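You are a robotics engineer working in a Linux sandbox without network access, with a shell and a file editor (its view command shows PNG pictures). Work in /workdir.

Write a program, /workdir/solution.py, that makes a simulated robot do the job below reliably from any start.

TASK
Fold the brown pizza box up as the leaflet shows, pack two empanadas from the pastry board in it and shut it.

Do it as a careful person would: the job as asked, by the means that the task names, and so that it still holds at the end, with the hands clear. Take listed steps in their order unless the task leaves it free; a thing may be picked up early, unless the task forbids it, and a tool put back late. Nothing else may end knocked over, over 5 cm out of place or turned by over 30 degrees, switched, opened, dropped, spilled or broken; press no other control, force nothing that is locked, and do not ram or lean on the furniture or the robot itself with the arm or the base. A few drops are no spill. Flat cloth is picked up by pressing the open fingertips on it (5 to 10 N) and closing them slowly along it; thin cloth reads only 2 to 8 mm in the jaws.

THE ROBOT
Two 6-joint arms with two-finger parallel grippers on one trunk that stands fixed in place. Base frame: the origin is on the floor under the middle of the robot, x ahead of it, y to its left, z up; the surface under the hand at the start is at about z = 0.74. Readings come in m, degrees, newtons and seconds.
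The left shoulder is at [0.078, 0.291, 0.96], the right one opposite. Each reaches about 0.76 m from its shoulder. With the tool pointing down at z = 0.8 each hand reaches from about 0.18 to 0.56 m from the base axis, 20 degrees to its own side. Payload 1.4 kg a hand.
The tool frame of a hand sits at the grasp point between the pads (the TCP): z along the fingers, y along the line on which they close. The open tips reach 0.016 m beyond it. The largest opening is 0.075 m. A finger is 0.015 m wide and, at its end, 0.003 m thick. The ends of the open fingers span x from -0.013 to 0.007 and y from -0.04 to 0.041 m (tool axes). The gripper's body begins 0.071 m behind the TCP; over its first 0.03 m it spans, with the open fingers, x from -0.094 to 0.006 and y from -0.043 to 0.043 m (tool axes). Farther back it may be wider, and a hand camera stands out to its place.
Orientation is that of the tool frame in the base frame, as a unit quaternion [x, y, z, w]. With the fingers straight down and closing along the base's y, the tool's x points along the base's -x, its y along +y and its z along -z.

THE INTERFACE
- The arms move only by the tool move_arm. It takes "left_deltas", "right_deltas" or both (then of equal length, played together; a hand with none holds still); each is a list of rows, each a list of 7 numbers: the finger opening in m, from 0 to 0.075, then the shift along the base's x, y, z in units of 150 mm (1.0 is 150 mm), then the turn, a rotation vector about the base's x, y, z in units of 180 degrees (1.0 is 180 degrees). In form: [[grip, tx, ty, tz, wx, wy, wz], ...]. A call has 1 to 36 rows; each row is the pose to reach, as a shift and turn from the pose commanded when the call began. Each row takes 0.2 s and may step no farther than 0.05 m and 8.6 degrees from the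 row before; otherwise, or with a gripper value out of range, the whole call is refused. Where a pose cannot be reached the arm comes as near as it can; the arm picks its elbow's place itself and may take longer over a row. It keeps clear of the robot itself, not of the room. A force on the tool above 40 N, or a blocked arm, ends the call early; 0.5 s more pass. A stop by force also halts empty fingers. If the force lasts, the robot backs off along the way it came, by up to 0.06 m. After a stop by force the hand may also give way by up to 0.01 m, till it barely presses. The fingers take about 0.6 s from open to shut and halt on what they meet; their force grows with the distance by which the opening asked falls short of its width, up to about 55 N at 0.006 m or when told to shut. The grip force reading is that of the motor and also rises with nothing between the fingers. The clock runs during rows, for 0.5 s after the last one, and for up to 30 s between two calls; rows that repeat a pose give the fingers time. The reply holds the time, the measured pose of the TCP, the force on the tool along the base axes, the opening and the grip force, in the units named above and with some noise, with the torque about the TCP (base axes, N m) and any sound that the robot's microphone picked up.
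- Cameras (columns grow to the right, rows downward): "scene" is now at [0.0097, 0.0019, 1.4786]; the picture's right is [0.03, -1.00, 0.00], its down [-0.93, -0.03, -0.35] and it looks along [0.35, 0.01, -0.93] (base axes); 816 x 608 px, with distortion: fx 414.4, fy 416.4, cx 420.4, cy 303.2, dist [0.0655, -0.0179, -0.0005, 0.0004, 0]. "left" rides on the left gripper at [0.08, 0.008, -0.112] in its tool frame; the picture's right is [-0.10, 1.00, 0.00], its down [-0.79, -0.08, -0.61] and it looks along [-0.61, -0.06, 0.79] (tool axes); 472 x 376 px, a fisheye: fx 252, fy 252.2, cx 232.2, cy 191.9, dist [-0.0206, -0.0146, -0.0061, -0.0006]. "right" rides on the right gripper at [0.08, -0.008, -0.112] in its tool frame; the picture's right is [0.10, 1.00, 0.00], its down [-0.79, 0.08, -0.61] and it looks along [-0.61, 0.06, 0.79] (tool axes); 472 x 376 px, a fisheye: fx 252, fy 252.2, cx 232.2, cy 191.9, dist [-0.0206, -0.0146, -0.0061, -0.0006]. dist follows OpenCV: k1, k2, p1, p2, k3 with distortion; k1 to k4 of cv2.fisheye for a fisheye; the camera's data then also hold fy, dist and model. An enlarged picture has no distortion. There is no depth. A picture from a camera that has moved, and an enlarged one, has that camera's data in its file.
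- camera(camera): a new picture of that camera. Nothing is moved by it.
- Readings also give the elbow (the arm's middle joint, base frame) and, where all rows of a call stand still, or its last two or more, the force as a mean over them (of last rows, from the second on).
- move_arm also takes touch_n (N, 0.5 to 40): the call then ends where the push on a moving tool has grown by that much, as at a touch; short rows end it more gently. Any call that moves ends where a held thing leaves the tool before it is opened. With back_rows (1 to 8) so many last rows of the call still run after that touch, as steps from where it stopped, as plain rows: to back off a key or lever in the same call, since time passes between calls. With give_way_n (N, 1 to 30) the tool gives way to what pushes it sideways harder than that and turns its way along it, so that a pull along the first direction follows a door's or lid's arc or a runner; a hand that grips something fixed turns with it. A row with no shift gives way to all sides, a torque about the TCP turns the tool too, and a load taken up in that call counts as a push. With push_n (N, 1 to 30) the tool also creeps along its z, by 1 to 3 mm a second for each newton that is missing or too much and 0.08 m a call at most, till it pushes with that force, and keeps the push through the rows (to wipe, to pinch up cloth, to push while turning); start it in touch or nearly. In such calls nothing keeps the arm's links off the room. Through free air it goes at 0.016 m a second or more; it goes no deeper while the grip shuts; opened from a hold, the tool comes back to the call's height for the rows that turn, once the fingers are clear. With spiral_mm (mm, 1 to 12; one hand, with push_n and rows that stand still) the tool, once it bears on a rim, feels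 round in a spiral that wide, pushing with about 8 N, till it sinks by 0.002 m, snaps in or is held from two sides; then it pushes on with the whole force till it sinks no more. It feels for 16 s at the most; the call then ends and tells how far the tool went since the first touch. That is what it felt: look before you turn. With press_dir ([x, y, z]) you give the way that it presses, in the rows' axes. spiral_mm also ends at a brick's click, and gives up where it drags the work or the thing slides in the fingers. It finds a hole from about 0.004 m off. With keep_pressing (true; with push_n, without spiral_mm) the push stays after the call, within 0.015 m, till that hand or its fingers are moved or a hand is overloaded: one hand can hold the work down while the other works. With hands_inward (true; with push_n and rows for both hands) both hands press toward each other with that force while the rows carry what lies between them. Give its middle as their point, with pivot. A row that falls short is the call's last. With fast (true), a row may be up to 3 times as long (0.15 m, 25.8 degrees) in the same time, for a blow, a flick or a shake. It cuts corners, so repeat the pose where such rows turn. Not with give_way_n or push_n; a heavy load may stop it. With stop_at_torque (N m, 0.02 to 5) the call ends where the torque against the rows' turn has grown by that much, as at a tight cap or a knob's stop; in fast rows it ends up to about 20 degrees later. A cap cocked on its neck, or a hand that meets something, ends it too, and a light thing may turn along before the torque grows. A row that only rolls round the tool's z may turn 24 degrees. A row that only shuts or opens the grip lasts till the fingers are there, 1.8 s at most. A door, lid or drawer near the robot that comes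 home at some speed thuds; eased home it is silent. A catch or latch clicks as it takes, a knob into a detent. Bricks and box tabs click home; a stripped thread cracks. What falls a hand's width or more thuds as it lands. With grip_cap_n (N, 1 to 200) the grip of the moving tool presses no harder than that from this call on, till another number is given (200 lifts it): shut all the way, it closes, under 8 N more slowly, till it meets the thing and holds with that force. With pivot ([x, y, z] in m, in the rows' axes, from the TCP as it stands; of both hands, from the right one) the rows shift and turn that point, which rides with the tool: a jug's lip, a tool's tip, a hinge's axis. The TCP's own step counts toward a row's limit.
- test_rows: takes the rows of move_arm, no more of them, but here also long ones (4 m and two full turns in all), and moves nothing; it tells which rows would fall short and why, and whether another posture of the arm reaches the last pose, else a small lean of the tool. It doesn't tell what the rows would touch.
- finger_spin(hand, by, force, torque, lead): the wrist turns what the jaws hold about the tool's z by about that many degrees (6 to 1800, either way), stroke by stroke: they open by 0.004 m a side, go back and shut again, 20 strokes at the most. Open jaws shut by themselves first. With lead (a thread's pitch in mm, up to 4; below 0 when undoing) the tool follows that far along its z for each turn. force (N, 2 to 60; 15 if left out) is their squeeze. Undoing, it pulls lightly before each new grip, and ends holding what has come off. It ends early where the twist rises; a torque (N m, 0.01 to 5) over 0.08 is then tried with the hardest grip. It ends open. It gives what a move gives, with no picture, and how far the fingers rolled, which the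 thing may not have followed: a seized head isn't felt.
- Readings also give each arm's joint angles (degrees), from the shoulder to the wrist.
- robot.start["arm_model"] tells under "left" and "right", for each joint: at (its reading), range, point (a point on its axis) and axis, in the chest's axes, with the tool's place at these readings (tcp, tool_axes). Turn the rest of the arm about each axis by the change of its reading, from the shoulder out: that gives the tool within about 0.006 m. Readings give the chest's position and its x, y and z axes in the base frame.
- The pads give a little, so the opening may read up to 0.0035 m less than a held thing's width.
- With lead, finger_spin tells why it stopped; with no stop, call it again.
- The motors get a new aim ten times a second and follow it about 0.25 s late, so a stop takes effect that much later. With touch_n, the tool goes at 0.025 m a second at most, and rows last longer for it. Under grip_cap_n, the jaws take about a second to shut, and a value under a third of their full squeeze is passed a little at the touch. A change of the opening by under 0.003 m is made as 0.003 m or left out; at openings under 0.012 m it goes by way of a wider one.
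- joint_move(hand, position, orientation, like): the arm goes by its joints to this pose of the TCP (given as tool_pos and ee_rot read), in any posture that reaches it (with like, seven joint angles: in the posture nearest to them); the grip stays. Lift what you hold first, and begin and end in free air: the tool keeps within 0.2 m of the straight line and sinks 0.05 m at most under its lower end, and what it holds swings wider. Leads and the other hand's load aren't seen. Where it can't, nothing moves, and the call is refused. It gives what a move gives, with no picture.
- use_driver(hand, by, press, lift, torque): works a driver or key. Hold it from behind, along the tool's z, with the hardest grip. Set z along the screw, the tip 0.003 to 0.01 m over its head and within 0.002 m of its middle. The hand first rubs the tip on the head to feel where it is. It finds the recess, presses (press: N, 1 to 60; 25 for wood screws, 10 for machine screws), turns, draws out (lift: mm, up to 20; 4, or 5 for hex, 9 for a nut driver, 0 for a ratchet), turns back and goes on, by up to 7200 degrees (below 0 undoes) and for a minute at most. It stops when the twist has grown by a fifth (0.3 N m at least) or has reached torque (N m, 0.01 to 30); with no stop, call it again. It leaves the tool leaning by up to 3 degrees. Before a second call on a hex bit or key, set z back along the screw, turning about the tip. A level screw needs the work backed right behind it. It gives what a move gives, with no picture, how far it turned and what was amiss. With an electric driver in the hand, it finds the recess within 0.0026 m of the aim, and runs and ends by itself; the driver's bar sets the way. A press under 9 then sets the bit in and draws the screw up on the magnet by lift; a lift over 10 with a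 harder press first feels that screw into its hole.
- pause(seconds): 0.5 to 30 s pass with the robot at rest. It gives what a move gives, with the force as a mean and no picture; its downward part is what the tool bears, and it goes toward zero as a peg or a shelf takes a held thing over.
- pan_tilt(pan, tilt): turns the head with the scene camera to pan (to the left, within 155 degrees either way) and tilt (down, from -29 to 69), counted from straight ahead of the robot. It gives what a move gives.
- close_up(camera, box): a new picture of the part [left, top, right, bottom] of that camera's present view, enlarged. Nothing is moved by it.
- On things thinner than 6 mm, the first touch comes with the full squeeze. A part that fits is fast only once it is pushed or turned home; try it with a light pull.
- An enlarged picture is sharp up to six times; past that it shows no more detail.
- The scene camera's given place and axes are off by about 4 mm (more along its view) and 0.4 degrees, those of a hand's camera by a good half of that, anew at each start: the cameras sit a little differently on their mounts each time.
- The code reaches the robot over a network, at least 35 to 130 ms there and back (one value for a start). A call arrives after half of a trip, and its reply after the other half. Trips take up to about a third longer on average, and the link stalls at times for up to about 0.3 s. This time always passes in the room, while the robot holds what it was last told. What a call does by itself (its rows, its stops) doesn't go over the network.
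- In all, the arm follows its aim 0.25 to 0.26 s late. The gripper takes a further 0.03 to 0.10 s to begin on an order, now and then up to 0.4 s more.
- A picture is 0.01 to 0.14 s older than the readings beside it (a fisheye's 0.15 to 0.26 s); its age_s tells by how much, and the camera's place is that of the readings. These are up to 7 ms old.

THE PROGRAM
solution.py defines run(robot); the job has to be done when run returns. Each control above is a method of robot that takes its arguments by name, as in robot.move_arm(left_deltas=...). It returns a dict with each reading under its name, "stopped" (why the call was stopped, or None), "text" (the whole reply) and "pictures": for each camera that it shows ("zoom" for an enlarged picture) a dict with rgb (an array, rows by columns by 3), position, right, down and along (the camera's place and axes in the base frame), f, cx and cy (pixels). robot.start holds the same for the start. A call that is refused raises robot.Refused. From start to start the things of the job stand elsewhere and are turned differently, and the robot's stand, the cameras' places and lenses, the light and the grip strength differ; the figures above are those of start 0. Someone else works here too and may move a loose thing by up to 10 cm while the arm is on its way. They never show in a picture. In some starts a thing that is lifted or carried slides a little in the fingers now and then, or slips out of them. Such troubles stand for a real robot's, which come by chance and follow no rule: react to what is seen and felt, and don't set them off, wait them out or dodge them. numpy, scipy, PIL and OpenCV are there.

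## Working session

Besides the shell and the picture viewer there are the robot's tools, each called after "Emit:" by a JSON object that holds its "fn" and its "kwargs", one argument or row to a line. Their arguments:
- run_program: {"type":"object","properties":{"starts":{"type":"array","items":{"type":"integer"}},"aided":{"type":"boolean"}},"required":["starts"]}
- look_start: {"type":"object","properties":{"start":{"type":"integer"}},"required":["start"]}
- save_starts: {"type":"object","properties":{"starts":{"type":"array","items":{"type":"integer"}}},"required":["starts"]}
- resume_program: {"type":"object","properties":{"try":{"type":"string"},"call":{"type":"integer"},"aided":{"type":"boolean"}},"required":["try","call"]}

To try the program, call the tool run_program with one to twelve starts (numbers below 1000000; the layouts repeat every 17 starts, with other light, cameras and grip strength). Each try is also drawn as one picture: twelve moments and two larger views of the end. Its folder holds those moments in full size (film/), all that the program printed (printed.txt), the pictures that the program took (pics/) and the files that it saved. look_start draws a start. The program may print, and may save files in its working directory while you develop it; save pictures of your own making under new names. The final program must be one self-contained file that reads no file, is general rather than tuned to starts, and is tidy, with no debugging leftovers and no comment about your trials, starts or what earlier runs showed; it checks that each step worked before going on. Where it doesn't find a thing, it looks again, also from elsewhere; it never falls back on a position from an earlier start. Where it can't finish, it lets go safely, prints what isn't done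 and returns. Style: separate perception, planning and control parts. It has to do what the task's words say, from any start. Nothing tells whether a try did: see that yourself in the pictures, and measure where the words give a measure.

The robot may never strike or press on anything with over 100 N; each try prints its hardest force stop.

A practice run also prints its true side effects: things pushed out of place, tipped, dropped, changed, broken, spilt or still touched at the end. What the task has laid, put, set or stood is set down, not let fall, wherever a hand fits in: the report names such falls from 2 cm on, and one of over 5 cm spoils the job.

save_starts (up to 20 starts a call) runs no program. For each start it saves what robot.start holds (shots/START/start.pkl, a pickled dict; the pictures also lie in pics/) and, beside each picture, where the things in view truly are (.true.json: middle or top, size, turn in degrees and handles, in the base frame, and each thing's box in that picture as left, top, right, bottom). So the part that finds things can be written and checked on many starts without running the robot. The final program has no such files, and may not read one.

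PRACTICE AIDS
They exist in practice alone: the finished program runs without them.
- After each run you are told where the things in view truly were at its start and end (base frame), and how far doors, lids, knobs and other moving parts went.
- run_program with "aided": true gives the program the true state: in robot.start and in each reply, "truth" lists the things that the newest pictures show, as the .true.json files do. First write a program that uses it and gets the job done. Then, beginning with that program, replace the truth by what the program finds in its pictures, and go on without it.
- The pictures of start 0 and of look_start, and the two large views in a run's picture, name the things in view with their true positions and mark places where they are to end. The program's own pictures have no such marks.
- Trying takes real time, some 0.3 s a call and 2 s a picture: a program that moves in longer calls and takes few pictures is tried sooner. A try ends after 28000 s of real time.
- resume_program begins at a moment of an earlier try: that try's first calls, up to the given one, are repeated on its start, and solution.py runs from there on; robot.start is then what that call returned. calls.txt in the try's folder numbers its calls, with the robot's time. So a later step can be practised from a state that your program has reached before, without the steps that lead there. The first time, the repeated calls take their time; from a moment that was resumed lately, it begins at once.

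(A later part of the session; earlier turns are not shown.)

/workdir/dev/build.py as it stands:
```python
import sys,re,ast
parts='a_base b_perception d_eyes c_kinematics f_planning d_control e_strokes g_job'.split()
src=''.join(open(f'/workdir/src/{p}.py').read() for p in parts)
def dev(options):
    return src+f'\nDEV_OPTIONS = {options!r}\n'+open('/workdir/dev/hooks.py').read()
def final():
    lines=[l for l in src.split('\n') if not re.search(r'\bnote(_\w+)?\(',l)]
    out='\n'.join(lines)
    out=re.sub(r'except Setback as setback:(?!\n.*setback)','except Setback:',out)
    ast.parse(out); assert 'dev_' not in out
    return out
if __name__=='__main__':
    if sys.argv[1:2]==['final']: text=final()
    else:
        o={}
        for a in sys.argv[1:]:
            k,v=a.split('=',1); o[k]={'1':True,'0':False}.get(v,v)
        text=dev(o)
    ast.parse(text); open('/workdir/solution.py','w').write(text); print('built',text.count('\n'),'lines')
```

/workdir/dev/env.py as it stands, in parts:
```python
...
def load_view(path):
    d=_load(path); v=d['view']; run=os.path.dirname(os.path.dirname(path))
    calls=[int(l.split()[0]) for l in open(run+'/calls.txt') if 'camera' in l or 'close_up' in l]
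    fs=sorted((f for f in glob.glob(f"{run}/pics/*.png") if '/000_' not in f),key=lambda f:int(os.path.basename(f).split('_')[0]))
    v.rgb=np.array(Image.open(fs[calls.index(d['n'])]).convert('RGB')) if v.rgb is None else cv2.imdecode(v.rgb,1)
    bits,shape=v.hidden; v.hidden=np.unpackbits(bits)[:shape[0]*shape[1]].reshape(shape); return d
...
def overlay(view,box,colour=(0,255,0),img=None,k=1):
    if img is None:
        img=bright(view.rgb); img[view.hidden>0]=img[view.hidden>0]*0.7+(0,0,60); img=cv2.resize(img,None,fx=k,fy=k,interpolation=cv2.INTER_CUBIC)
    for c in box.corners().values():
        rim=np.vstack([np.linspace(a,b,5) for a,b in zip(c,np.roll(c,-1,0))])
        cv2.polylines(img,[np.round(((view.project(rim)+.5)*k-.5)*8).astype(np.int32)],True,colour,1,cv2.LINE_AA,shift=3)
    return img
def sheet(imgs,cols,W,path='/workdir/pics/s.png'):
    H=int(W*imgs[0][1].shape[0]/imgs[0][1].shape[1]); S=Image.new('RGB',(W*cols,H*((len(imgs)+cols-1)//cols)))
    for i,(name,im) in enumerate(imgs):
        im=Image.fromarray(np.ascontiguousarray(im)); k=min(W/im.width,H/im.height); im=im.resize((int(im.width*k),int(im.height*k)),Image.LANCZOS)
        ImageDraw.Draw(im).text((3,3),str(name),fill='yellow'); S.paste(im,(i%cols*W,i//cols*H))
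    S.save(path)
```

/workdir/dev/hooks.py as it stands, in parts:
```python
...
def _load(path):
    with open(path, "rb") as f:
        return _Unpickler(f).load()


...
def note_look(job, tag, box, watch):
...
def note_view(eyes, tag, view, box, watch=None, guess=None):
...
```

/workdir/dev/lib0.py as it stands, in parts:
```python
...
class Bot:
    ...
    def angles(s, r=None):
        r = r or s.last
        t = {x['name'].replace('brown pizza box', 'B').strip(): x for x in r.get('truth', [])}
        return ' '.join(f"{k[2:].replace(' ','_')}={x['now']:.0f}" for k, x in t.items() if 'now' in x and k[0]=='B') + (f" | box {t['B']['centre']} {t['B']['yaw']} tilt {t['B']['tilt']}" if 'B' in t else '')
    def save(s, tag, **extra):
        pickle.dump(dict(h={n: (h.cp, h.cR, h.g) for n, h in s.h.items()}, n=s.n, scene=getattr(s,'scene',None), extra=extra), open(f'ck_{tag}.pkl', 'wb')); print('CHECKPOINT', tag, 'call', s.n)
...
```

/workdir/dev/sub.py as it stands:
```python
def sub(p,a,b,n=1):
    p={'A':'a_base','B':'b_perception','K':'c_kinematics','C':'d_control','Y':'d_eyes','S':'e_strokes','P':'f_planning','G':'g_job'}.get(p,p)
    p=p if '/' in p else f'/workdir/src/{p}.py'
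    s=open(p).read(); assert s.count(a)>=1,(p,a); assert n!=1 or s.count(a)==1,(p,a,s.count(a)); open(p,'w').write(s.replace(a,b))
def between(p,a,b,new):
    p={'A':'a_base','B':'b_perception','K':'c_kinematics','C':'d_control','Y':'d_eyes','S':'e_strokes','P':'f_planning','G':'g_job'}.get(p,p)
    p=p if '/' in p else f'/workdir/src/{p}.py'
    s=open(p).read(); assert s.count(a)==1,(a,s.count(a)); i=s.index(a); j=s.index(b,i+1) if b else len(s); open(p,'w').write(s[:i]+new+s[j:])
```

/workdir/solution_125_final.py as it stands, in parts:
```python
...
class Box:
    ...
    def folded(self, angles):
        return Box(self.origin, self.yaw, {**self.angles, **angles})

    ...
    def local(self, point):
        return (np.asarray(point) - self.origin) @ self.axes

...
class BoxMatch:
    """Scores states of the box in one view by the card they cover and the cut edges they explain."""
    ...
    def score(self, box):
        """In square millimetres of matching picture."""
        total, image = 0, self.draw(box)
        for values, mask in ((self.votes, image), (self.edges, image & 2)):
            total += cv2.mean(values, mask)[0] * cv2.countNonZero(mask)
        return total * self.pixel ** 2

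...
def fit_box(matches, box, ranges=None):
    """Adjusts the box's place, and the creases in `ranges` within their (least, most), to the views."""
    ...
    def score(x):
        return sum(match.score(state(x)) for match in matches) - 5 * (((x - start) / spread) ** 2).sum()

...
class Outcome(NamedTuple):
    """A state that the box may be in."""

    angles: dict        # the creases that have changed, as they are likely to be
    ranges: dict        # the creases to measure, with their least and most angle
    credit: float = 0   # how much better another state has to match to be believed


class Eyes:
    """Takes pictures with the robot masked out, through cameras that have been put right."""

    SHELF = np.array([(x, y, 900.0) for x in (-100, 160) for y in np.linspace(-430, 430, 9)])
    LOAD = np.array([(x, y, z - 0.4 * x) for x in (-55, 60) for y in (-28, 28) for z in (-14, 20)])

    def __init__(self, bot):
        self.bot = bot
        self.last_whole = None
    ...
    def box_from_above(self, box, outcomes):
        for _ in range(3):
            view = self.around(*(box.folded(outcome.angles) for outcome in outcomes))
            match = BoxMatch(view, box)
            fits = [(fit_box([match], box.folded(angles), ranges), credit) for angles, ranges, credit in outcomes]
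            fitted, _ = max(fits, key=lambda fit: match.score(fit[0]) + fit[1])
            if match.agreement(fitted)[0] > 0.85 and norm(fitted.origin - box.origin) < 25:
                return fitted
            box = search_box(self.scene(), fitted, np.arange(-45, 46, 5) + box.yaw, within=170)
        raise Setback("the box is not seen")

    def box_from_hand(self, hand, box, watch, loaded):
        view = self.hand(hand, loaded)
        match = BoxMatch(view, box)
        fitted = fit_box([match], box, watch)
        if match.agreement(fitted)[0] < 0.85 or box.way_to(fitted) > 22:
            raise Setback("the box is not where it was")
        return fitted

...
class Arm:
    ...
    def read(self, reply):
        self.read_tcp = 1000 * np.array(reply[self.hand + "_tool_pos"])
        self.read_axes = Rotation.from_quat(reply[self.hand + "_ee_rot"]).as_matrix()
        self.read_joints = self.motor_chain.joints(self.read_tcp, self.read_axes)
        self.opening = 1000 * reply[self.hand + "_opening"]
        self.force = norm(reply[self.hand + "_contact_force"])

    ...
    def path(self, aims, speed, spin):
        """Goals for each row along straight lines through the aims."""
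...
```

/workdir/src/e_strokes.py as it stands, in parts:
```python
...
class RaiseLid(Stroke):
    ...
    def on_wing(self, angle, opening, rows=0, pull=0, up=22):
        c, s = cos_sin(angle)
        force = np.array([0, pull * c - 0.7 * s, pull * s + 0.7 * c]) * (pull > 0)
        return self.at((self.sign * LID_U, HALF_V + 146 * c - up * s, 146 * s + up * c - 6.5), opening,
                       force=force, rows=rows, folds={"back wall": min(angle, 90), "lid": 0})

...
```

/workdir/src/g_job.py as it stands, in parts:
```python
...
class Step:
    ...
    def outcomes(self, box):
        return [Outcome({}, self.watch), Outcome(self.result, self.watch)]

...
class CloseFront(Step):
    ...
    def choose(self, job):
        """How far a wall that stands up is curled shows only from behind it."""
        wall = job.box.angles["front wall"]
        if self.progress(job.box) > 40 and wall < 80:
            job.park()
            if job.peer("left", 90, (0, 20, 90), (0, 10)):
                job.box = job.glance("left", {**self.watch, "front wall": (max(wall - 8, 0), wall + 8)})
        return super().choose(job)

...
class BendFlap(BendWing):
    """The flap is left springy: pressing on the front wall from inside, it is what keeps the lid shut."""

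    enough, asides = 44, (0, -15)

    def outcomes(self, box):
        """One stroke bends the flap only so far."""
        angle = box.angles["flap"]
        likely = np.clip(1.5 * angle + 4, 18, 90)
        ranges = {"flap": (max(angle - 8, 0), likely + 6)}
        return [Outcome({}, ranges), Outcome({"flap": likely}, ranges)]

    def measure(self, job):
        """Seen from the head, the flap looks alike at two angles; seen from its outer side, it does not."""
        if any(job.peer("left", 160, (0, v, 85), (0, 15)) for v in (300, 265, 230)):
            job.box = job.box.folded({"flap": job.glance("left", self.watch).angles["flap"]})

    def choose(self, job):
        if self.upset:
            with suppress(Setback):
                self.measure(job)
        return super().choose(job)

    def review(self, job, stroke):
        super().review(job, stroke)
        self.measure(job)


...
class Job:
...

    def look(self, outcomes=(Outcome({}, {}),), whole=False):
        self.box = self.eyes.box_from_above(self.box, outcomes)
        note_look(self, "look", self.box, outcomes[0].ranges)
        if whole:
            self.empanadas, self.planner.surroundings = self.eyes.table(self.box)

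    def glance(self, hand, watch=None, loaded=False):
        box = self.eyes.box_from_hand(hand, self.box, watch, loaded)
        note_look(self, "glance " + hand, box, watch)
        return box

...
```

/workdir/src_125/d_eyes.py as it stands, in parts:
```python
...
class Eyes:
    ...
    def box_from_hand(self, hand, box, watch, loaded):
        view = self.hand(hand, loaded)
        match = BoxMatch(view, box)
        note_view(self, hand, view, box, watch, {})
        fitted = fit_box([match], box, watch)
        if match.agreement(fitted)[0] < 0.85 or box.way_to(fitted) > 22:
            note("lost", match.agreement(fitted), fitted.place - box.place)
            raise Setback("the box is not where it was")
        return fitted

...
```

```bash
cd /workdir && tail -42 runs/127_start209/log.txt | sed 's/  */ /g' | cut -c1-210; grep -n "^class FrontWall" -A138 src/e_strokes.py | cut -d- -f2-
```

```text
599 740s FrontWall r tip [ 2.4 -62.9 81.9] goal [ 0 -68 81] F [ 0 3 -1] R14 o0 roll-1 BW=2 FFE=94 W=91 IW=17 NFE=95 WT=10 |441,91,-5 tilt2.0
601 742s FrontWall r tip [ 1.6 -67.4 72.6] goal [ 0 -66 72] F [ 0 3 -2] R6 o20 roll0 FFE=106 W=93 IW=23 NFE=112 WT=17 |441,91,-5
603 743s FrontWall r tip [ 2.4 -66. 63.8] goal [ 0 -68 62] F [ 0 1 -4] R6 o40 roll-0 FFE=108 IW=25 NFE=115 WT=37 |441,91,-5
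605 745s FrontWall r tip [ 2.4 -67.1 57.2] goal [ 0 -71 57] F [ 0 -1 -4] R8 o47 roll-1 FFE=99 W=92 NFE=100 WT=50 |441,91,-5
607 746s FrontWall r tip [ 2.1 -68.2 53.3] goal [ 0 -70 51] F [ 0 1 -4] R9 o52 roll-1 IW=31 NFE=101 WT=51 |441,91,-5
609 747s FrontWall r tip [ 1.4 -67.9 47.5] goal [ 0 -68 43] F [ 0 1 -5] R10 o52 roll-1 FFE=98 FS=82 IW=43 NFE=100 WT=50 |441,91,-5
611 748s FrontWall r tip [ 1.7 -66.2 38.2] goal [ 0 -66 33] F [ 0 -1 -5] R13 o46 roll0 FFE=95 FS=83 IW=70 NFE=95 WT=45 |441,91,-5
613 750s FrontWall r tip [ 2.5 -65.8 24.4] goal [ 0 -68 14] F [ 0 -4 -1] R9 o26 roll-0 FFE=89 FS=85 W=88 IW=97 NFE=89 NS=85 WT=47 |441,91,-5
615 752s STOP stopped in row 2 (right hand): the held thing left the tool; the commanded pose is now the measured one
617 753s FrontWall r tip [ 3.3 -66.6 28. ] goal [ 3 -67 28] F [0 0 0] R1 o24 roll-1 FS=86 IW=100 NS=86 WT=45 |441,91,-5
619 756s FrontWall r tip [ 2.8 -69.9 26.7] goal [ 0 -73 24] F [ 0 -2 0] R5 o16 roll-1 FS=86 W=89 IW=113 NS=86 |441,91,-5
621 757s FrontWall r tip [ 2.8 -71.9 23.2] goal [ 0 -73 20] F [ 0 -2 -4] R9 o10 roll-0 FFE=90 FS=87 W=91 IW=122 NFE=90 NS=87 WT=51 |441,90,-5
623 759s FrontWall r tip [ 3.1 -71.9 20. ] goal [ 0 -73 20] F [ 0 -2 -8] R11 o10 roll-0 IW=121 WT=56 |441,90,-5
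625 761s FrontWall r tip [ 3.4 -73.4 17.5] goal [ 0 -73 16] F [ 0 -2 1] R8 o8 roll0 WT=58 |441,90,-5
627 762s FrontWall r tip [ 2.6 -72.7 20.2] goal [ 0 -74 17] F [ 0 -2 -3] R9 o9 roll4 BW=1 IW=120 WT=60 |441,90,-5 tilt1.0
629 764s FrontWall r tip [ 2.1 -72.7 18.7] goal [ 0 -75 17] F [ 0 -2 -12] R15 o11 roll8 FS=88 IW=118 NS=88 WT=61 |441,90,-5
631 766s FrontWall r tip [ 2. -72.9 19. ] goal [ 0 -76 18] F [ 0 -2 -18] R21 o13 roll12 IW=117 WT=62 |441,90,-5
633 767s FrontWall r tip [ 1.2 -74.2 18.5] goal [ 0 -77 19] F [ 0 -2 -22] R25 o15 roll15 IW=117 WT=63 |441,90,-5
635 769s FrontWall r tip [ 2.1 -75.8 17.8] goal [ 0 -78 20] F [ 0 -2 -24] R26 o17 roll19 |441,90,-5
637 771s FrontWall r tip [ 1.4 -76.9 18.4] goal [ 0 -78 21] F [ 0 -2 -24] R26 o20 roll22 |441,90,-5
638 771s TEXT right hand would fall short: row 3 (row 3: the arm would meet the other arm; short by 0.01 m and 1.0 degrees; no clear posture reaches the last pose from here; it does with the tool turned by [10.
638 771s SETBACK fold the front wall over and click its tabs in right hand would fall short: row 3 (row 3: the arm would meet the other arm; short by 0.01 m and 1.0 degrees; no clear posture reaches the last po
639 771s TEXT right hand would fall short: row 2, 3, 4, 5, 6 (row 2: the arm would meet the other arm; short by 0.018 m and 3.0 degrees; no clear posture reaches the last pose from here; it does with the tool t
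640 771s TEXT right hand would fall short: row 3, 4, 5, 6, 7, 8 (row 3: the arm would meet the other arm; short by 0.036 m and 5.0 degrees; another posture of the arm reaches the last pose)
641 771s TEXT right hand would fall short: row 3, 4 (row 3: the arm would meet the other arm; short by 0.026 m and 4.0 degrees; another posture of the arm reaches the last pose)
642 771s TEXT right hand would fall short: row 3, 4 (row 3: the arm would meet the other arm; short by 0.027 m and 4.0 degrees; another posture of the arm reaches the last pose)
642 771s SETBACK in recovery ('the right hand cannot rise',)
643 771s TEXT left hand would fall short: row 3, 4, 5, 6, 7, 8, 9, 10 (row 3: the arm would meet the other arm; short by 0.022 m and 2.0 degrees; another posture of the arm reaches the last pose)
645 773s PIN left [-1.7 -1.3 -4.3]
650 778s STOP stopped in row 2 (right hand): the force on the tool passed its limit at 62 N (the readings are from after the stop); the commanded pose is now the measured one
650 778s SETBACK in recovery ('stopped in row 2 (right hand): the force on the tool passed its limit at 62 N (the readings are from after the stop); the commanded pose is now the measured one',)
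652 780s PIN right [-0.5 1.7 -5.4]
655 785s PIN left [ 0.2 -0.1 0. ]
657 786s lost ((0.0030864197530864196), (0.010869200577006945)) [343.7 77.9 5.8]
659 786s lost ((0.9631581525199588), (0.965351918221449)) [206.2 80.2 -8.8]
661 786s lost ((0.975034141345169), (0.9840519911388286)) [195.4 71.5 -12. ]
662 786s SETBACK in recovery ('the box is not seen',)
663 786s lost ((0.0), (0.009469823274424808)) [344.3 78.3 6.1]
665 786s lost ((0.9625132782019081), (0.9659289234959053)) [206. 81.9 -9.2]
667 786s lost ((0.9774289042545233), (0.9791551123342717)) [196.7 71.5 -10.4]
668 786s SETBACK in recovery ('the box is not seen',)
668 786s END TRUE BW=-1 FBE=80 FFE=90 FS=88 W=91 IW=121 NBE=89 NFE=90 NS=88 WT=58 |254,-382,0 tilt24.0
443:class FrontWall(Stroke):
    """Rolls the front wall up and the inner wall over it, and presses its tabs into their slots."""

    touches = ("front wall", "wall top", "inner wall")
    INNER = np.array([0, 1])
    MIDDLE = -73        # of the finished wall
    SPAN = 91           # from the floor's crease to the free edge
    GRIP = 16           # how high the fingertips pinch the doubled wall

    def on(self, v, z, opening=0, force=(0, 0), rows=0):
        return self.at((0, v, z), opening, self.INNER, (0, *force), rows)

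    def astride(self, z, opening, rows=0):
        return self.at((0, self.MIDDLE, z), opening, rows=rows)

    def pinching(self, z, rows, press=0, roll=0, opening=10, torque=0):
        """Rolled, the inner fingertip takes the inner wall's foot out to the slots and down."""
        return self.at((0, self.MIDDLE + 5, z), opening + 0.5 * roll, self.INNER, (0, -1.5, -press), rows, (0, roll),
                       SHUT, torque=(-torque, 0, 0))

    def under_edge(self, angle, inward, onward, under):
        c, s = cos_sin(angle)
        return self.on(-HALF_V - self.SPAN * c, self.SPAN * s - under, 0,
                       (inward * c + onward * s, onward * c - inward * s), 2)

    def behind(self, wall, push, opening=0, roll=0, up=0, off=0, rows=3):
        """The outer finger behind the top of a wall that leans out."""
        c, s = cos_sin(wall)
        return self.at((0, -HALF_V - WALL * c - 2 - off, WALL * s + up), opening, -self.INNER, (0, push, 0), rows,
                       (0, roll))

    def over(self, angle, opening, force, pull=0, radius=31):
        """The inner finger on the inner wall, which is curled by `angle`; a pull bends the wall's top first."""
        (c, s), (half_c, half_s) = cos_sin(angle), cos_sin(angle / 2)
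        v, z = WALL_TOP * half_s + radius * s - 3 * c, WALL + WALL_TOP * half_c + radius * c + 2 * s
        return self.on(v - HALF_V, z + CARD / 2, opening, (force * c + pull * s, pull * c - force * s), 3)

    def edge(self):
        return self.box.local(self.box.corners()["inner wall"][2:].mean(0))[1:]

    def keys(self):
        wall, *curls = (self.box.angles[name] for name in self.touches)
        v = min(self.box.local(self.box.corners()[name])[:, 1].min() for name in self.touches) - 15
        first = ([self.on(v, 0), self.over(0, 0, 4)] if wall + sum(curls) < 60
                 else [self.behind(angle, 4, 40, -26, -11) for angle in (wall, 90)])
        return [self.on(v, max(85, self.edge()[1] + 25)), *first, self.over(105, 52, 5), self.astride(14, 34),
                self.pinching(self.GRIP, 0, 18, 17, torque=900), self.astride(90, WIDEST)]

    def run(self, bot):
        wall, *curls = (self.box.angles[name] for name in self.touches)
        if wall + sum(curls) < 60:
            self.raise_by_edge(bot)
            self.roll_over(bot, 0)
        elif wall < 80 or sum(curls) < 160:
            self.raise_again(bot, wall, sum(curls))
        else:
            self.go(bot, self.astride(70, 46), self.astride(27, 46))
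        clicks = bot.clicks + 2
        for attempt, squeeze in enumerate((30, 52, 52)):
            if attempt or not 10 < self.where(bot)[2] < 24:
                self.slide_down(bot)
            self.seat_tabs(bot, clicks, squeeze)
            if bot.clicks >= clicks:
                break
        self.go(bot, self.astride(20, 44, 3), self.astride(90, 44))

    def raise_by_edge(self, bot):
        v, z = self.edge()
        reached, z = np.degrees(atan2(z, -HALF_V - v)), max(z - 12, 0)
        self.go(bot, self.on(v - 14, z + 9))
        bot.settle(self.hand, 1)
        self.go(bot, self.on(v - 14, z, 0, (0, -1.5), 3), self.on(v - 3, z, 0, (2.5, -1.5), 3),
                self.on(v - 3, z, 0, (5 if reached < 15 else 2, 0), 3))
        if reached < 15 and self.where(bot)[1] > v + 15:
            raise Setback("the fingers slid over the edge")
        for part in (((10, 5, 1.2, 6), (18, 5, 1.2, 6), (27, 4, 1.2, 6)), ((38, 3, 1.6, 7), (50, 2, 1.6, 9))):
            if part[-1][0] > reached + 3:
                self.go(bot, *(self.under_edge(*row) for row in part if row[0] > reached + 3))
                if self.where(bot)[1] > 9 - HALF_V - self.SPAN * cos_sin(part[-1][0])[0]:
                    raise Setback("the fingers slipped off the wall")
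        self.go(bot, *(self.under_edge(angle, 1, 2, 12) for angle in (62, 74, 86)))

    def raise_again(self, bot, wall, curl):
        """An inner wall that is well curled gives no hold: one finger raises the wall, then the other comes down."""
        hand = (40, -26, -11) if curl > 70 else (0, 0, 0)
        start = self.behind(wall, 0, *hand, off=12 + max(0, 42 * cos_sin(wall + curl)[0]), rows=0)
        self.go(bot, replace(start, tcp=start.tcp + 45 * Z), start)
        if curl > 70:
            self.go(bot, *(self.behind(angle, 4, *hand) for angle in np.linspace(wall, 90, 4)))
            self.go(bot, self.behind(90, 3.5, 31, -12, -13, rows=5), self.behind(90, 2, 30, 0, -19, rows=5))
        else:
            self.go(bot, *(self.behind(angle, 3, up=(angle - wall) / 6) for angle in np.linspace(wall, 90, 4)))
            self.go(bot, self.over(curl + 10, 0, 3, 1, 12), self.over(curl + 25, 10, 3.4, 0.8, 22))
            self.roll_over(bot, curl + 30)

    def roll_over(self, bot, curl):
        """A wall that leans in swings the ears under the inner wall; easing it outward lets them back."""
        for row in ((20, 0, 3.5), (45, 20, 3.4, 0.2, 28), (68, 40, 3.7, -0.5, 28), (78, 46, 3.7, -1.5, 26),
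                    (90, 52, 4.1, 0.5, 28), (105, 52, 4.4, 1.8, 29), (122, 46, 4.6, 1.3, 31)):
            if row[0] > curl:
                self.go(bot, self.over(*row))
        for pull in (-2.5, -4, None):
            if self.where(bot)[2] < 43:
                break
            if pull is None:
                raise Setback("the inner wall does not go down")
            self.go(bot, self.over(85, 46, 2, pull, 26), self.over(105, 46, 4.4, pull / 2, 28), self.over(122, 46, 4.6))
        self.go(bot, self.over(140, 36, 4.7, 0.7, 33), self.over(160, 26, 4, 0, 35))

    def slide_down(self, bot):
        """Takes the doubled wall lightly near its top and slides down to where it is to be pinched."""
        self.go(bot, self.astride(24, 24), speed=40)
        self.go(bot, self.pinching(24, 10), cap=7)
        for press in (4, 8, 13, 18):
            if self.where(bot)[2] > self.GRIP + 7:
                self.go(bot, self.pinching(self.GRIP + 4, 3, press))

    def seat_tabs(self, bot, clicks, squeeze):
        """Rolls a step past the clicks; the grip is eased before the hand rolls back, or it would draw the tabs out."""
        z, arm = self.GRIP, bot.arms[self.hand]
        for cap in (squeeze, max(squeeze, 45)):
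            self.go(bot, self.pinching(z, 3, -1, opening=14), self.pinching(z, 5, -1), cap=cap)
            if arm.opening < 10.5:
                break
        if arm.opening < 5:
            raise Setback("the wall is not between the fingers")
        rolled = 0
        with suppress(NoWay):
            for roll, press in ((5, 3), (9, 12), (13, 18), (17, 22), (21, 24), (25, 24)):
                seated = bot.clicks >= clicks
                self.go(bot, self.pinching(z, 3, press, roll, torque=30 * squeeze))
                rolled = roll
                if seated:
                    break
        self.go(bot, self.pinching(z, 3, 6, rolled, torque=30 * squeeze))
        self.go(bot, self.pinching(z, 4, 3, 0.7 * rolled), cap=6)
        self.go(bot, self.astride(z, 20, 5), self.astride(z, 34, 4))
```

```bash
cd /workdir && cat > dev/flap5.py <<'E'
exec(open('/workdir/dev/env.py').read())
import re
imgs=[]
for run in sys.argv[1:]:
    run='/workdir/runs/127_start'+run
    out=[]
    for p in sorted(glob.glob(run+'/views/*.pkl'),key=lambda f:int(os.path.basename(f)[:-4])):
        d=_load(p)
        if d['tag']!='left' or not d['watch'] or 'flap' not in d['watch'] or len(out)>7: continue
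        d=load_view(p); v,box=d['view'],d['box']; m=BoxMatch(v,box); tr=d['truth'].get('flap',0)
        fits=[fit_box([m],box.folded({'flap':a}),{'flap':(max(a-12,0),a+12)}) for a in (0,20,40,60,80)]
        sc=[m.score(f) for f in fits]; f=fits[int(np.argmax(sc))]
        out.append(f"{f.angles['flap']:.0f}/{tr:.0f}(dv{box.local(f.origin)[1]:.0f})")
        if run.endswith('208') and len(imgs)<4 and round(tr) not in [i[0] for i in imgs]: imgs.append((round(tr),overlay(v,box.folded({'flap':tr}),(255,0,0),overlay(v,f,k=2),k=2)))
    print(os.path.basename(run),' '.join(out),flush=True)
if imgs: sheet(imgs,2,700)
E
(python3 dev/flap5.py 208 213 > /tmp/a.txt 2>&1 &  python3 dev/flap5.py 178 180 204 > /tmp/b.txt 2>&1; wait); cat /tmp/a.txt /tmp/b.txt; grep -A10 "^1003 .*STEP" runs/127_start178/log.txt | sed 's/  */ /g' | cut -c1-130 | tail -9;  grep -A10 "^771 .*STEP" runs/127_start208/log.txt | sed 's/  */ /g' | cut -c1-130 | tail -9
```

```text
127_start208 18/18(dv-0) 24/30(dv-3) 63/55(dv4) 60/55(dv3) 70/60(dv3) 69/60(dv3) 82/77(dv0) 82/77(dv-0)
127_start213 18/17(dv-0) 21/31(dv-2) 60/54(dv5)
127_start178 16/16(dv4) 21/27(dv5) 40/42(dv3) 72/69(dv3)
127_start180 19/18(dv1) 36/30(dv4) 38/39(dv0) 61/56(dv4)
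127_start204 11/19(dv-4) 22/31(dv-3) 40/47(dv-4)
1006 1256s GLANCE LEFT [447.8 82.4 -11.1] err[ 1.8 4.4 -0.1]
1008 1258s Curl l tip [ -5.3 257.9 27.5] goal [ 0 259 32] F [0 0 0] R2 o75 |446,78,-11
1016 1264s Curl l tip [ -0.5 259. 2.3] goal [ 0 259 2] F [ 0 0 -12] R11 o74 |446,78,-11
1018 1265s Curl l tip [ 1.1 259.4 1.4] goal [ 0 259 2] F [ 0 0 -26] R21 o74 |446,78,-11
1020 1272s Curl l tip [ 2.9 250.6 2.5] goal [ 0 256 3] F [ 0 0 -26] R22 o52 FL=70 |447,80,-11
1022 1275s Curl l tip [ 2.1 235.5 6.9] goal [ 0 241 10] F [ 0 0 -26] R29 o31 FL=136 |447,80,-11
1024 1278s Curl l tip [ -3.6 263.4 72.5] goal [ 0 262 75] F [0 0 0] R5 o75 FL=69 |447,80,-11
1027 1281s LOOK [450. 79.9 -11. ] FL:68/69 err[ 3. -0.1 0. ]
1032 1285s GLANCE LEFT [452. 82.9 -11. ] FL:72/69 err[5. 2.9 0. ]
774 955s GLANCE LEFT [366.6 82.3 -8.2] err[-4.4 9.3 -0.2]
776 957s FirstLift l tip [ -5.5 265.5 12.9] goal [ 0 265 14] F [0 0 0] R2 o75 |371,73,-8
782 961s FirstLift l tip [ -2.3 267.4 1.6] goal [ 0 270 1] F [ 0 0 -12] R16 o64 |372,78,-8
784 963s FirstLift l tip [ 1.3 269.1 2.9] goal [ 0 267 1] F [ 0 0 -26] R21 o64 |372,78,-8
786 970s FirstLift l tip [ 1.7 268.5 3. ] goal [ 0 267 1] F [ 0 0 -32] R27 o63 |372,78,-8
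788 972s FirstLift l tip [ 0. 252.7 9.7] goal [ 0 263 15] F [ 0 -4 -22] R26 o33 FL=106 |372,78,-8
790 974s FirstLift l tip [ 8.2 276.2 72.4] goal [ 0 274 70] F [0 0 0] R2 o75 FL=55 |372,78,-8
793 977s LOOK [369.8 89.3 -8.1] FL:1/55! err[-2.2 11.3 -0.1]
798 981s lost ((0.9771314023891343), (0.9065756777806624)) [ -3. -23.8 0.7]
```

View /workdir/pics/s.png

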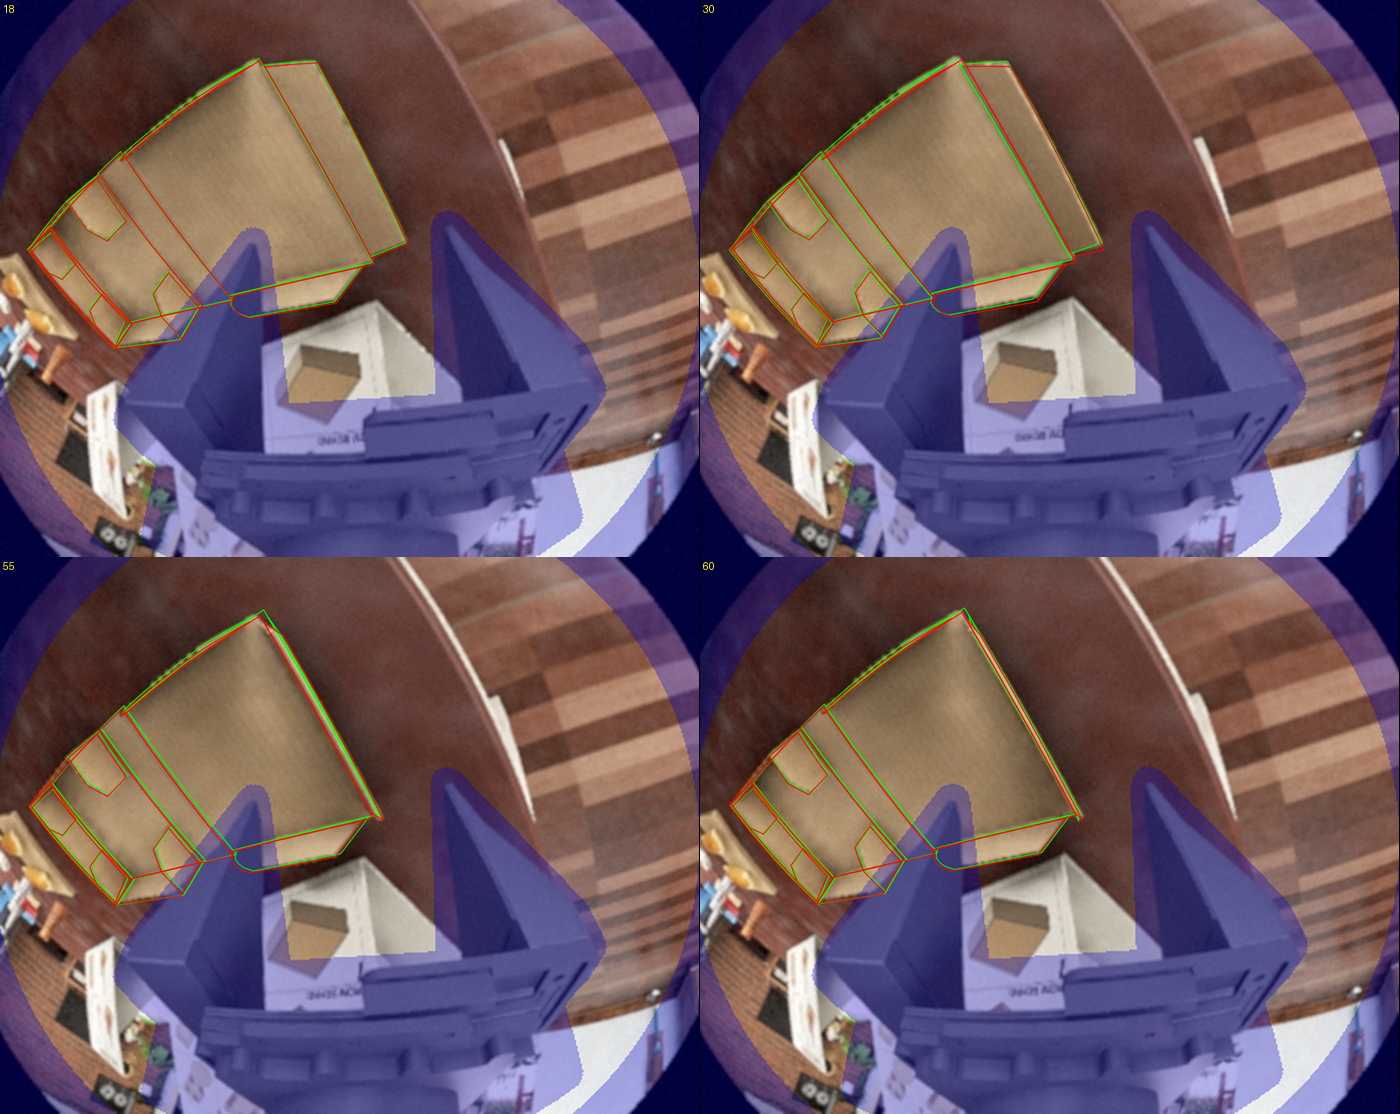

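```bash
cd /workdir && grep -n "^class Bot" -A125 src/d_control.py | cut -d- -f2-; grep -n "^SHUT\|SHUT =\|SHUT," src/a_base.py src/d_control.py | head -3; grep -E "^(58[0-9]|59[0-3]) .*(strokes|Hold)" runs/127_start209/log.txt | cut -c1-150; sed -n 643,653p runs/127_start209/calls.txt | tr '\n' ';'; ls runs/127_start209/film runs/127_start209/ck_5* | tr '\n' ' '
```

```text
194:class Bot:
    """Both arms, and the line to the robot."""

    def __init__(self, robot):
        self.robot = robot
        self.arms = {hand: Arm(hand, robot.start) for hand in HANDS}
        self.clicks = 0
        self.astray = set()     # the hands whose command is only roughly known

    def call(self, name, **arguments):
        try:
            reply = getattr(self.robot, name)(**arguments)
        except self.robot.Refused as refusal:
            raise NoWay(f"{name} was refused: {refusal}") from refusal
        if "left_tool_pos" in reply:
            for arm in self.arms.values():
                arm.read(reply)
        self.clicks += sum(line.count("click") for line in reply["text"].splitlines() if line.startswith("heard"))
        return reply

    def move(self, aims, speed=150, spin=25, cap=None):
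        """Takes each hand through its aims. False if something slipped from the fingers on the way."""
        return self.play({hand: self.arms[hand].path(aims[hand], speed, spin) for hand in aims}, cap)

    def play(self, paths, cap=None):
        before = {hand: (arm.goal, arm.sense) for hand, arm in self.arms.items()}
        commands, short = self._commands(paths), False
        for first in range(0, len(next(iter(commands.values()))), 36):
            batch = {hand: poses[first:first + 36] for hand, poses in commands.items()}
            arguments = {f"{hand}_deltas": self._rows(hand, poses) for hand, poses in batch.items()}
            try:
                verdict = self.call("test_rows", **arguments)["text"]
                if "short" in verdict:
                    raise NoWay(verdict)
                reply = self.call("move_arm", **arguments, **({"grip_cap_n": cap} if cap else {}))
            except NoWay:
                for hand in paths:
                    arm = self.arms[hand]
                    arm.goal, arm.sense = before[hand] if first == 0 else ((arm.joints, *arm.goal[1:]), arm.sense)
                raise
            if reply["stopped"]:
                return self._stopped(reply["stopped"], paths)
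            short |= "short" in reply["text"]
            for hand, poses in batch.items():
                self.arms[hand].commanded = poses[-1]
        self._check_presses(paths)
        if short:
            self.astray.update(paths)
            raise NoWay("a hand fell short")
        return True

    def settle(self, hand, rounds=3):
        arm = self.arms[hand]
        for _ in range(rounds):
            if arm.learn():
                self.play({hand: [arm.goal] * 2})

    def pin_down(self, hand):
        """Gives a hand in free air its command outright, if that is in doubt."""
        arm = self.arms[hand]
        tcp, axes, _ = arm.commanded
        if hand in self.astray or norm(arm.pose.tcp - arm.aim.tcp) > 18:
            note("PIN", hand, arm.pose.tcp - arm.aim.tcp)
            with suppress(NoWay):
                self.call("joint_move", hand=hand, position=(tcp / 1000).tolist(),
                          orientation=Rotation.from_matrix(axes).as_quat().tolist())
                self.astray.discard(hand)

    def _commands(self, paths):
        """The poses to ask for, as many for each hand, in steps that the robot accepts."""
        commands = {hand: [self.arms[hand].commanded] for hand in paths}
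        for row in range(max(map(len, paths.values()))):
            steps = {hand: (commands[hand][-1], self.arms[hand].command(path[min(row, len(path) - 1)]))
                     for hand, path in paths.items()}
            turns = {hand: to_rotvec(b[1] @ a[1].T) for hand, (a, b) in steps.items()}
            parts = 1 + int(max(max(norm(b[0] - a[0]) / 48, np.degrees(norm(turns[hand])) / 8.3)
                                for hand, (a, b) in steps.items()))
            for hand, (a, b) in steps.items():
                commands[hand] += [(a[0] + t * (b[0] - a[0]), from_rotvec(t * turns[hand]) @ a[1], b[2])
                                   for t in np.arange(1, parts + 1) / parts]
        return {hand: poses[1:] for hand, poses in commands.items()}

    def _rows(self, hand, poses):
        tcp, axes, _ = self.arms[hand].commanded
        return [[opening / 1000, *((p - tcp) / 150).tolist(), *(to_rotvec(r @ axes.T) / np.pi).tolist()]
                for p, r, opening in poses]

    def _check_presses(self, hands):
        hard = [hand for hand in hands if self.arms[hand].force > LASTING_FORCE + 1]
        if hard:
            note("hard", [self.arms[hand].force for hand in hard])
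            self.call("pause", seconds=0.5)
            eased = [hand for hand in hard if self.arms[hand].force < LASTING_FORCE / 2]
            if eased:
                self._restart(eased)
                raise Setback("the robot eased a press off")

    def _stopped(self, reason, paths):
        note("STOP", reason)
        pressing = {hand: [arm.goal] * 3 for hand, arm in self.arms.items() if hand not in paths and arm.goal[2].any()}
        slipped = "held thing" in reason
        self._restart(HANDS, slipped)
        if not slipped:
            raise Setback(reason)
        if pressing:
            self.play(pressing)
        return False

    def _restart(self, hands, slipped=False):
        """The robot has made these hands' measured poses their commands."""
        for hand in hands:
            arm = self.arms[hand]
            wanted, opening = arm.goal[1], np.clip(arm.opening, 0, WIDEST)
            arm.accept_pose(opening if slipped else SHUT if wanted == SHUT else max(wanted, opening))
            self.astray.add(hand)
src/d_control.py:7:SHUT = -1.0         # as an opening: squeeze
582 725s    Hold l tip [ 3.  92.2  1.3] goal [ 0 95  3] F [  0   0 -22] R27 o0  |441,90,-5
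643 770.8 s test_rows;644 770.9 s test_rows;645 773.4 s move_arm;646 774.2 s joint_move;647 774.3 s test_rows;648 777.0 s move_arm;649 777.1 s test_rows;650 777.9 s move_arm;651 778.0 s test_rows;652 779.7 s move_arm;653 780.5 s joint_move;runs/127_start209/ck_536.pkl runs/127_start209/ck_577.pkl  runs/127_start209/film: 00_0s.png 01_40s.png 02_80s.png 03_133s.png 04_225s.png 05_345s.png 06_449s.png 07_576s.png 08_668s.png 09_767s.png 10_789s.png 11_793s.png 
```

```bash
cd /workdir && python3 -c "
from PIL import Image
a=[Image.open(f'runs/127_start209/film/{n}.png').convert('RGB') for n in ('09_767s','11_793s')]; print(a[0].size)
f=Image.open('runs/127_start209/film.png').convert('RGB'); print(f.size)
W,H=f.size; f=f.crop((0,int(H*0.58),W,H)); f=f.resize((1300,int(f.height*1300/f.width))); f.save('pics/s.png')
"; grep -n "class Aim" -A10 src/d_control.py | tail -8; grep -n "def accept_pose" -A10 src/d_control.py;  grep -n "def command" -A22 src/d_control.py
```

```text
(640, 400)
(1280, 1000)
17-    tcp: np.ndarray
18-    axes: np.ndarray
19-    opening: float = 0.0
20-    wrench: np.ndarray = field(default_factory=NO_WRENCH.copy)
21-    rows: int = 0           # 0: as many as the distance needs
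22-    box: Box = None         # the box's state at that moment, where it differs from the stroke's start
23-
24-
60:    def accept_pose(self, opening):
61-        self.commanded = (self.read_tcp, self.read_axes, opening)
62-        q = self.read_joints + self.offsets
63-        self.goal = (q + self.give(q, NO_WRENCH), opening, NO_WRENCH)
64-
65-    def give(self, q, wrench):
66-        """How far flex and the gears' play take the joints beyond what their motors read."""
67-        linkage = self.chain.linkage(q)
68-        torques = 1.05 * linkage.loads() - linkage.torques(wrench) / 1000
69-        return self.FLEX * torques + self.PLAY * np.tanh(torques / self.PLAY_TORQUE - 1.5 * self.sense)
70-
166:    def command(self, goal):
167-        """Makes this the goal; returns the (TCP, axes, opening) to ask of the robot for it."""
168-        q, opening, wrench = goal
169-        self.sense = np.clip(self.sense + (q - self.goal[0]) / np.radians(0.05), -1, 1)
170-        self.goal = goal
171-        friction = (self.FRICTION + self.FRICTION_BY_LOAD * np.abs(self.chain.linkage(q).loads())
172-                    + np.where(self.sense > 0, *self.learned_friction))
173-        q = self.pushing(q, wrench) - self.offsets - self.give(q, wrench) - self.SAG + friction * self.sense
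174-        q[3:] = np.clip(q[3:], *(self.motor_chain.limits[3:] + [0.005, -0.005]).T)
175-        asked = self.motor_chain.linkage(q)
176-        return asked.tcp, asked.axes, float(np.clip(opening, 0, WIDEST))
177-
178-    def learn(self):
179-        """Corrects the friction terms by what the free hand falls short; False if it is on its aim."""
180-        pose, aim = self.pose, self.aim
181-        if norm(pose.tcp - aim.tcp) < 1.2 and norm(to_rotvec(pose.axes @ aim.axes.T)) < 0.012:
182-            return False
183-        for j, error in enumerate(self.goal[0] - self.joints):
184-            least = np.radians((0.08, 0.08, 0.1, 0.15, 0.15, 0.3)[j])
185-            if abs(error) > least:
186-                if abs(self.sense[j]) == 1:
187-                    terms = self.learned_friction[int(self.sense[j] < 0)]
188-                    terms[j] = np.clip(terms[j] + 0.8 * error * self.sense[j], -0.012, 0.02)
```

View /workdir/pics/s.png

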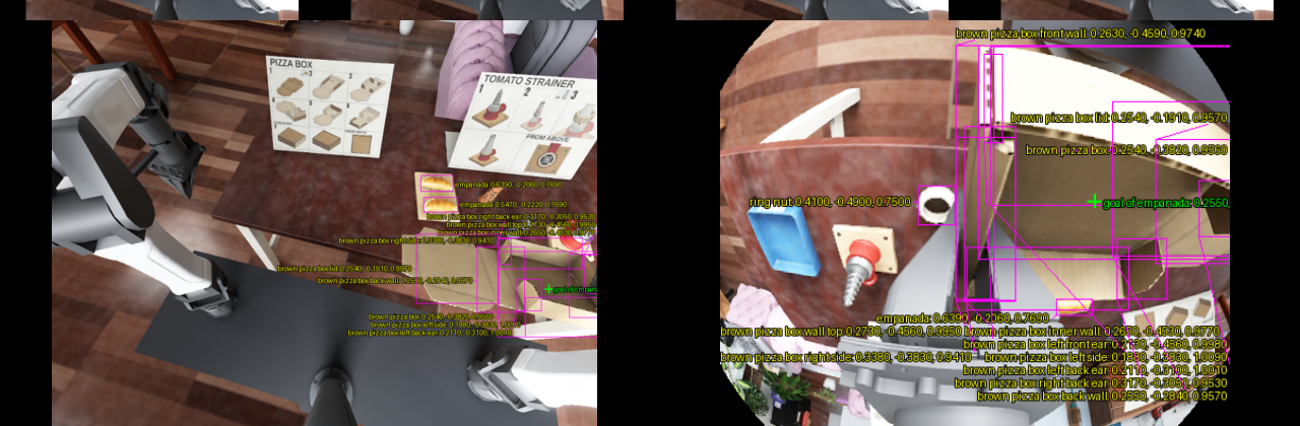

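```bash
cd /workdir && cat > /tmp/ed.py <<'E'
exec(open('/workdir/dev/sub.py').read())
sub('Y','''    credit: float = 0   # how much better another state has to match to be believed

''','''    credit: float = 0   # how much better another state has to match to be believed


UNCHANGED = (Outcome({}, {}),)


def likeliest(match, box, outcomes):
    fits = [(fit_box([match], box.folded(angles), ranges), credit) for angles, ranges, credit in outcomes]
    return max(fits, key=lambda fit: match.score(fit[0]) + fit[1])[0]

''')
sub('Y','''            fits = [(fit_box([match], box.folded(angles), ranges), credit) for angles, ranges, credit in outcomes]
            fitted, _ = max(fits, key=lambda fit: match.score(fit[0]) + fit[1])
''','''            fitted = likeliest(match, box, outcomes)
''')
sub('Y','''def box_from_hand(self, hand, box, watch, loaded):''','''def box_from_hand(self, hand, box, outcomes, loaded):''')
sub('Y','''        note_view(self, hand, view, box, watch, {})
        fitted = fit_box([match], box, watch)
''','''        note_view(self, hand, view, box, outcomes[0].ranges, {})
        fitted = likeliest(match, box, outcomes)
''')
sub('G','''    def look(self, outcomes=(Outcome({}, {}),), whole=False):''','''    def look(self, outcomes=UNCHANGED, whole=False):''')
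sub('G','''    def glance(self, hand, watch=None, loaded=False):
        box = self.eyes.box_from_hand(hand, self.box, watch, loaded)
        note_look(self, "glance " + hand, box, watch)
''','''    def glance(self, hand, outcomes=UNCHANGED, loaded=False):
        box = self.eyes.box_from_hand(hand, self.box, outcomes, loaded)
        note_look(self, "glance " + hand, box, outcomes[0].ranges)
''')
sub('G','''                job.box = job.glance("left", {**self.watch, "front wall": (max(wall - 8, 0), wall + 8)})
''','''                ranges = {**self.watch, "front wall": (max(wall - 8, 0), wall + 8)}
                job.box = job.glance("left", [Outcome({}, ranges)])
''')
sub('G','''            job.box = job.box.folded({"flap": job.glance("left", self.watch).angles["flap"]})
''','''            outcomes = [Outcome({"flap": a}, {"flap": (max(a - 12, 0), a + 12)}) for a in range(0, 81, 20)]
            job.box = job.box.folded({"flap": job.glance("left", outcomes).angles["flap"]})
''')
sub('G','''enough, asides = 44, (0, -15)''','''enough, asides = 41, (0, -15)''')
sub('S','''folds={"back wall": min(angle, 90), "lid": 0})''','''folds={"back wall": min(angle, 90), "lid": 0, "flap": 45})''')
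E
python3 /tmp/ed.py; grep -n "glance(" src/*.py | cut -c1-120; grep -n 'verbose' -A6 dev/hooks.py | cut -c1-220 | head -24; python3 dev/build.py truth=0 verbose=2 resume=/workdir/runs/127_start209/ck_577.pkl stop=square
```

```text
src/g_job.py:157:                job.box = job.glance("left", [Outcome({}, ranges)])
src/g_job.py:221:            job.box = job.box.folded({"flap": job.glance("left", outcomes).angles["flap"]})
src/g_job.py:325:                fetch.place.box = job.glance("right", loaded=True)
src/g_job.py:470:    def glance(self, hand, outcomes=UNCHANGED, loaded=False):
src/g_job.py:533:        stroke.box = box or self.glance(stroke.hand)
50:    if DEV.get("verbose") and name in ("move_arm", "joint_move", "test_rows"):
51-        for hand in HANDS:
52-            if hand + "_deltas" in arguments or arguments.get("hand") == hand:
53-                rows, arm = arguments.get(hand + "_deltas", [[0] * 7]), self.arms[hand]
54-                note("V", name, hand, len(rows), "from", arm.commanded[0], "to", arm.commanded[0] + 150 * np.array(rows[-1][1:4]), "read", arm.read_tcp,
55-                     reply.get(hand + "_joint angles"), np.degrees(arm.read_joints), "F", arm.force)
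56:        if DEV["verbose"] == "2":
57-            note(reply["text"][:900])
58-    _S["cpu"] = _time.process_time()
59-    return reply
60-
61-
62-Bot.call = _dev_call
built 3126 lines
```

Emit:
{"fn": "resume_program", "kwargs": {
  "try": "127_start209",
  "call": 577,
  "aided": true
}}

```text
start 209: the program ran to its end; ended at 790 s after 88 calls; force stops 0; side effects: empanada box front is still touched; empanada box inner is still touched; picture: runs/128_start209/film.png
truly, at the start (base frame, m): brown pizza box middle [0.465, 0.065, 0.741], turned -13.0 degrees; empanada middle [0.547, -0.222, 0.769], turned -75.0 degrees; brown pizza box inside top [0.466, 0.067, 0.743], turned -13.0 degrees; empanada middle [0.639, -0.206, 0.769], turned -87.0 degrees; ring nut middle [0.41, -0.49, 0.75], turned 180.0 degrees; new sieve middle [0.51, -0.46, 0.786], turned -90.0 degrees; brown pizza box left lid wing middle [0.418, 0.275, 0.741], turned to 0.0 degrees (shut 90.0, open 0.0); brown pizza box lid flap middle [0.529, 0.338, 0.741], turned to 0.0 degrees (shut 90.0, open 0.0); brown pizza box left back ear middle [0.387, 0.184, 0.741], turned to 0.0 degrees (shut 90.0, open 0.0); brown pizza box lid middle [0.509, 0.252, 0.741], turned to 0.0 degrees (shut 90.0, open 0.0); scrap tray middle [0.51, -0.8, 0.755], turned -90.0 degrees; brown pizza box back wall middle [0.488, 0.161, 0.741], turned to -0.0 degrees (shut 90.0, open 0.0); rusty sieve middle [0.62, -0.38, 0.786], turned -90.0 degrees; brown pizza box left side middle [0.365, 0.089, 0.741], turned to 0.0 degrees (shut 90.0, open 0.0); brown pizza box right lid wing middle [0.6, 0.233, 0.741], turned to 0.0 degrees (shut 90.0, open 0.0)
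truly, at the end (base frame, m): brown pizza box middle [0.249, -0.382, 0.945], turned 0.0 degrees; empanada middle [0.547, -0.222, 0.769], turned -75.0 degrees; brown pizza box inside top [0.25, -0.38, 0.946], turned 0.0 degrees; empanada middle [0.639, -0.206, 0.769], turned -87.0 degrees; brown pizza box inner wall middle [0.259, -0.452, 0.967], turned to 121.5 degrees (shut 90.0, open 0.0); brown pizza box wall top middle [0.266, -0.455, 0.985], turned to 57.7 degrees (shut 90.0, open 0.0); brown pizza box front wall middle [0.257, -0.458, 0.964], turned to 90.7 degrees (shut 90.0, open 0.0); brown pizza box left front ear middle [0.207, -0.455, 0.985], turned to 90.0 degrees (shut 90.0, open 0.0); brown pizza box right front ear middle [0.308, -0.455, 0.943], turned to 90.0 degrees (shut 90.0, open 0.0); brown pizza box left side middle [0.181, -0.382, 0.997], turned to 88.0 degrees (shut 90.0, open 0.0); brown pizza box right side middle [0.333, -0.382, 0.933], turned to 88.0 degrees (shut 90.0, open 0.0); brown pizza box left back ear middle [0.204, -0.309, 0.989], turned to 89.0 degrees (shut 90.0, open 0.0); brown pizza box right back ear middle [0.312, -0.304, 0.945], turned to 79.5 degrees (shut 90.0, open 0.0); brown pizza box back wall middle [0.249, -0.283, 0.947], turned to -1.0 degrees (shut 90.0, open 0.0); brown pizza box lid middle [0.249, -0.19, 0.947], turned to -0.2 degrees (shut 90.0, open 0.0); ring nut middle [0.41, -0.49, 0.75], turned 180.0 degrees
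truly, parts that move: brown pizza box left lid wing turns from 90 (shut) to 0 (open) degrees: 0 at the start, 0 to 0.1 on the way, 0.1 at the end; brown pizza box lid flap turns from 90 (shut) to 0 (open) degrees: 0 at the start, 0 to 0.1 on the way, 0 at the end; brown pizza box left back ear turns from 90 (shut) to 0 (open) degrees: 0 at the start, -74.3 to 172 on the way, 89 at the end; brown pizza box lid turns from 90 (shut) to 0 (open) degrees: 0 at the start, -0.2 to 2.1 on the way, -0.2 at the end; brown pizza box back wall turns from 90 (shut) to 0 (open) degrees: -0 at the start, -1 to 3.3 on the way, -1 at the end; brown pizza box left side turns from 90 (shut) to 0 (open) degrees: 0 at the start, 0 to 159.9 on the way, 88 at the end; brown pizza box right lid wing turns from 90 (shut) to 0 (open) degrees: 0 at the start, 0 to 0.1 on the way, 0.1 at the end; brown pizza box right back ear turns from 90 (shut) to 0 (open) degrees: 0 at the start, -40 to 155 on the way, 79.5 at the end
gave up could not get the hands clear and see the box again
```

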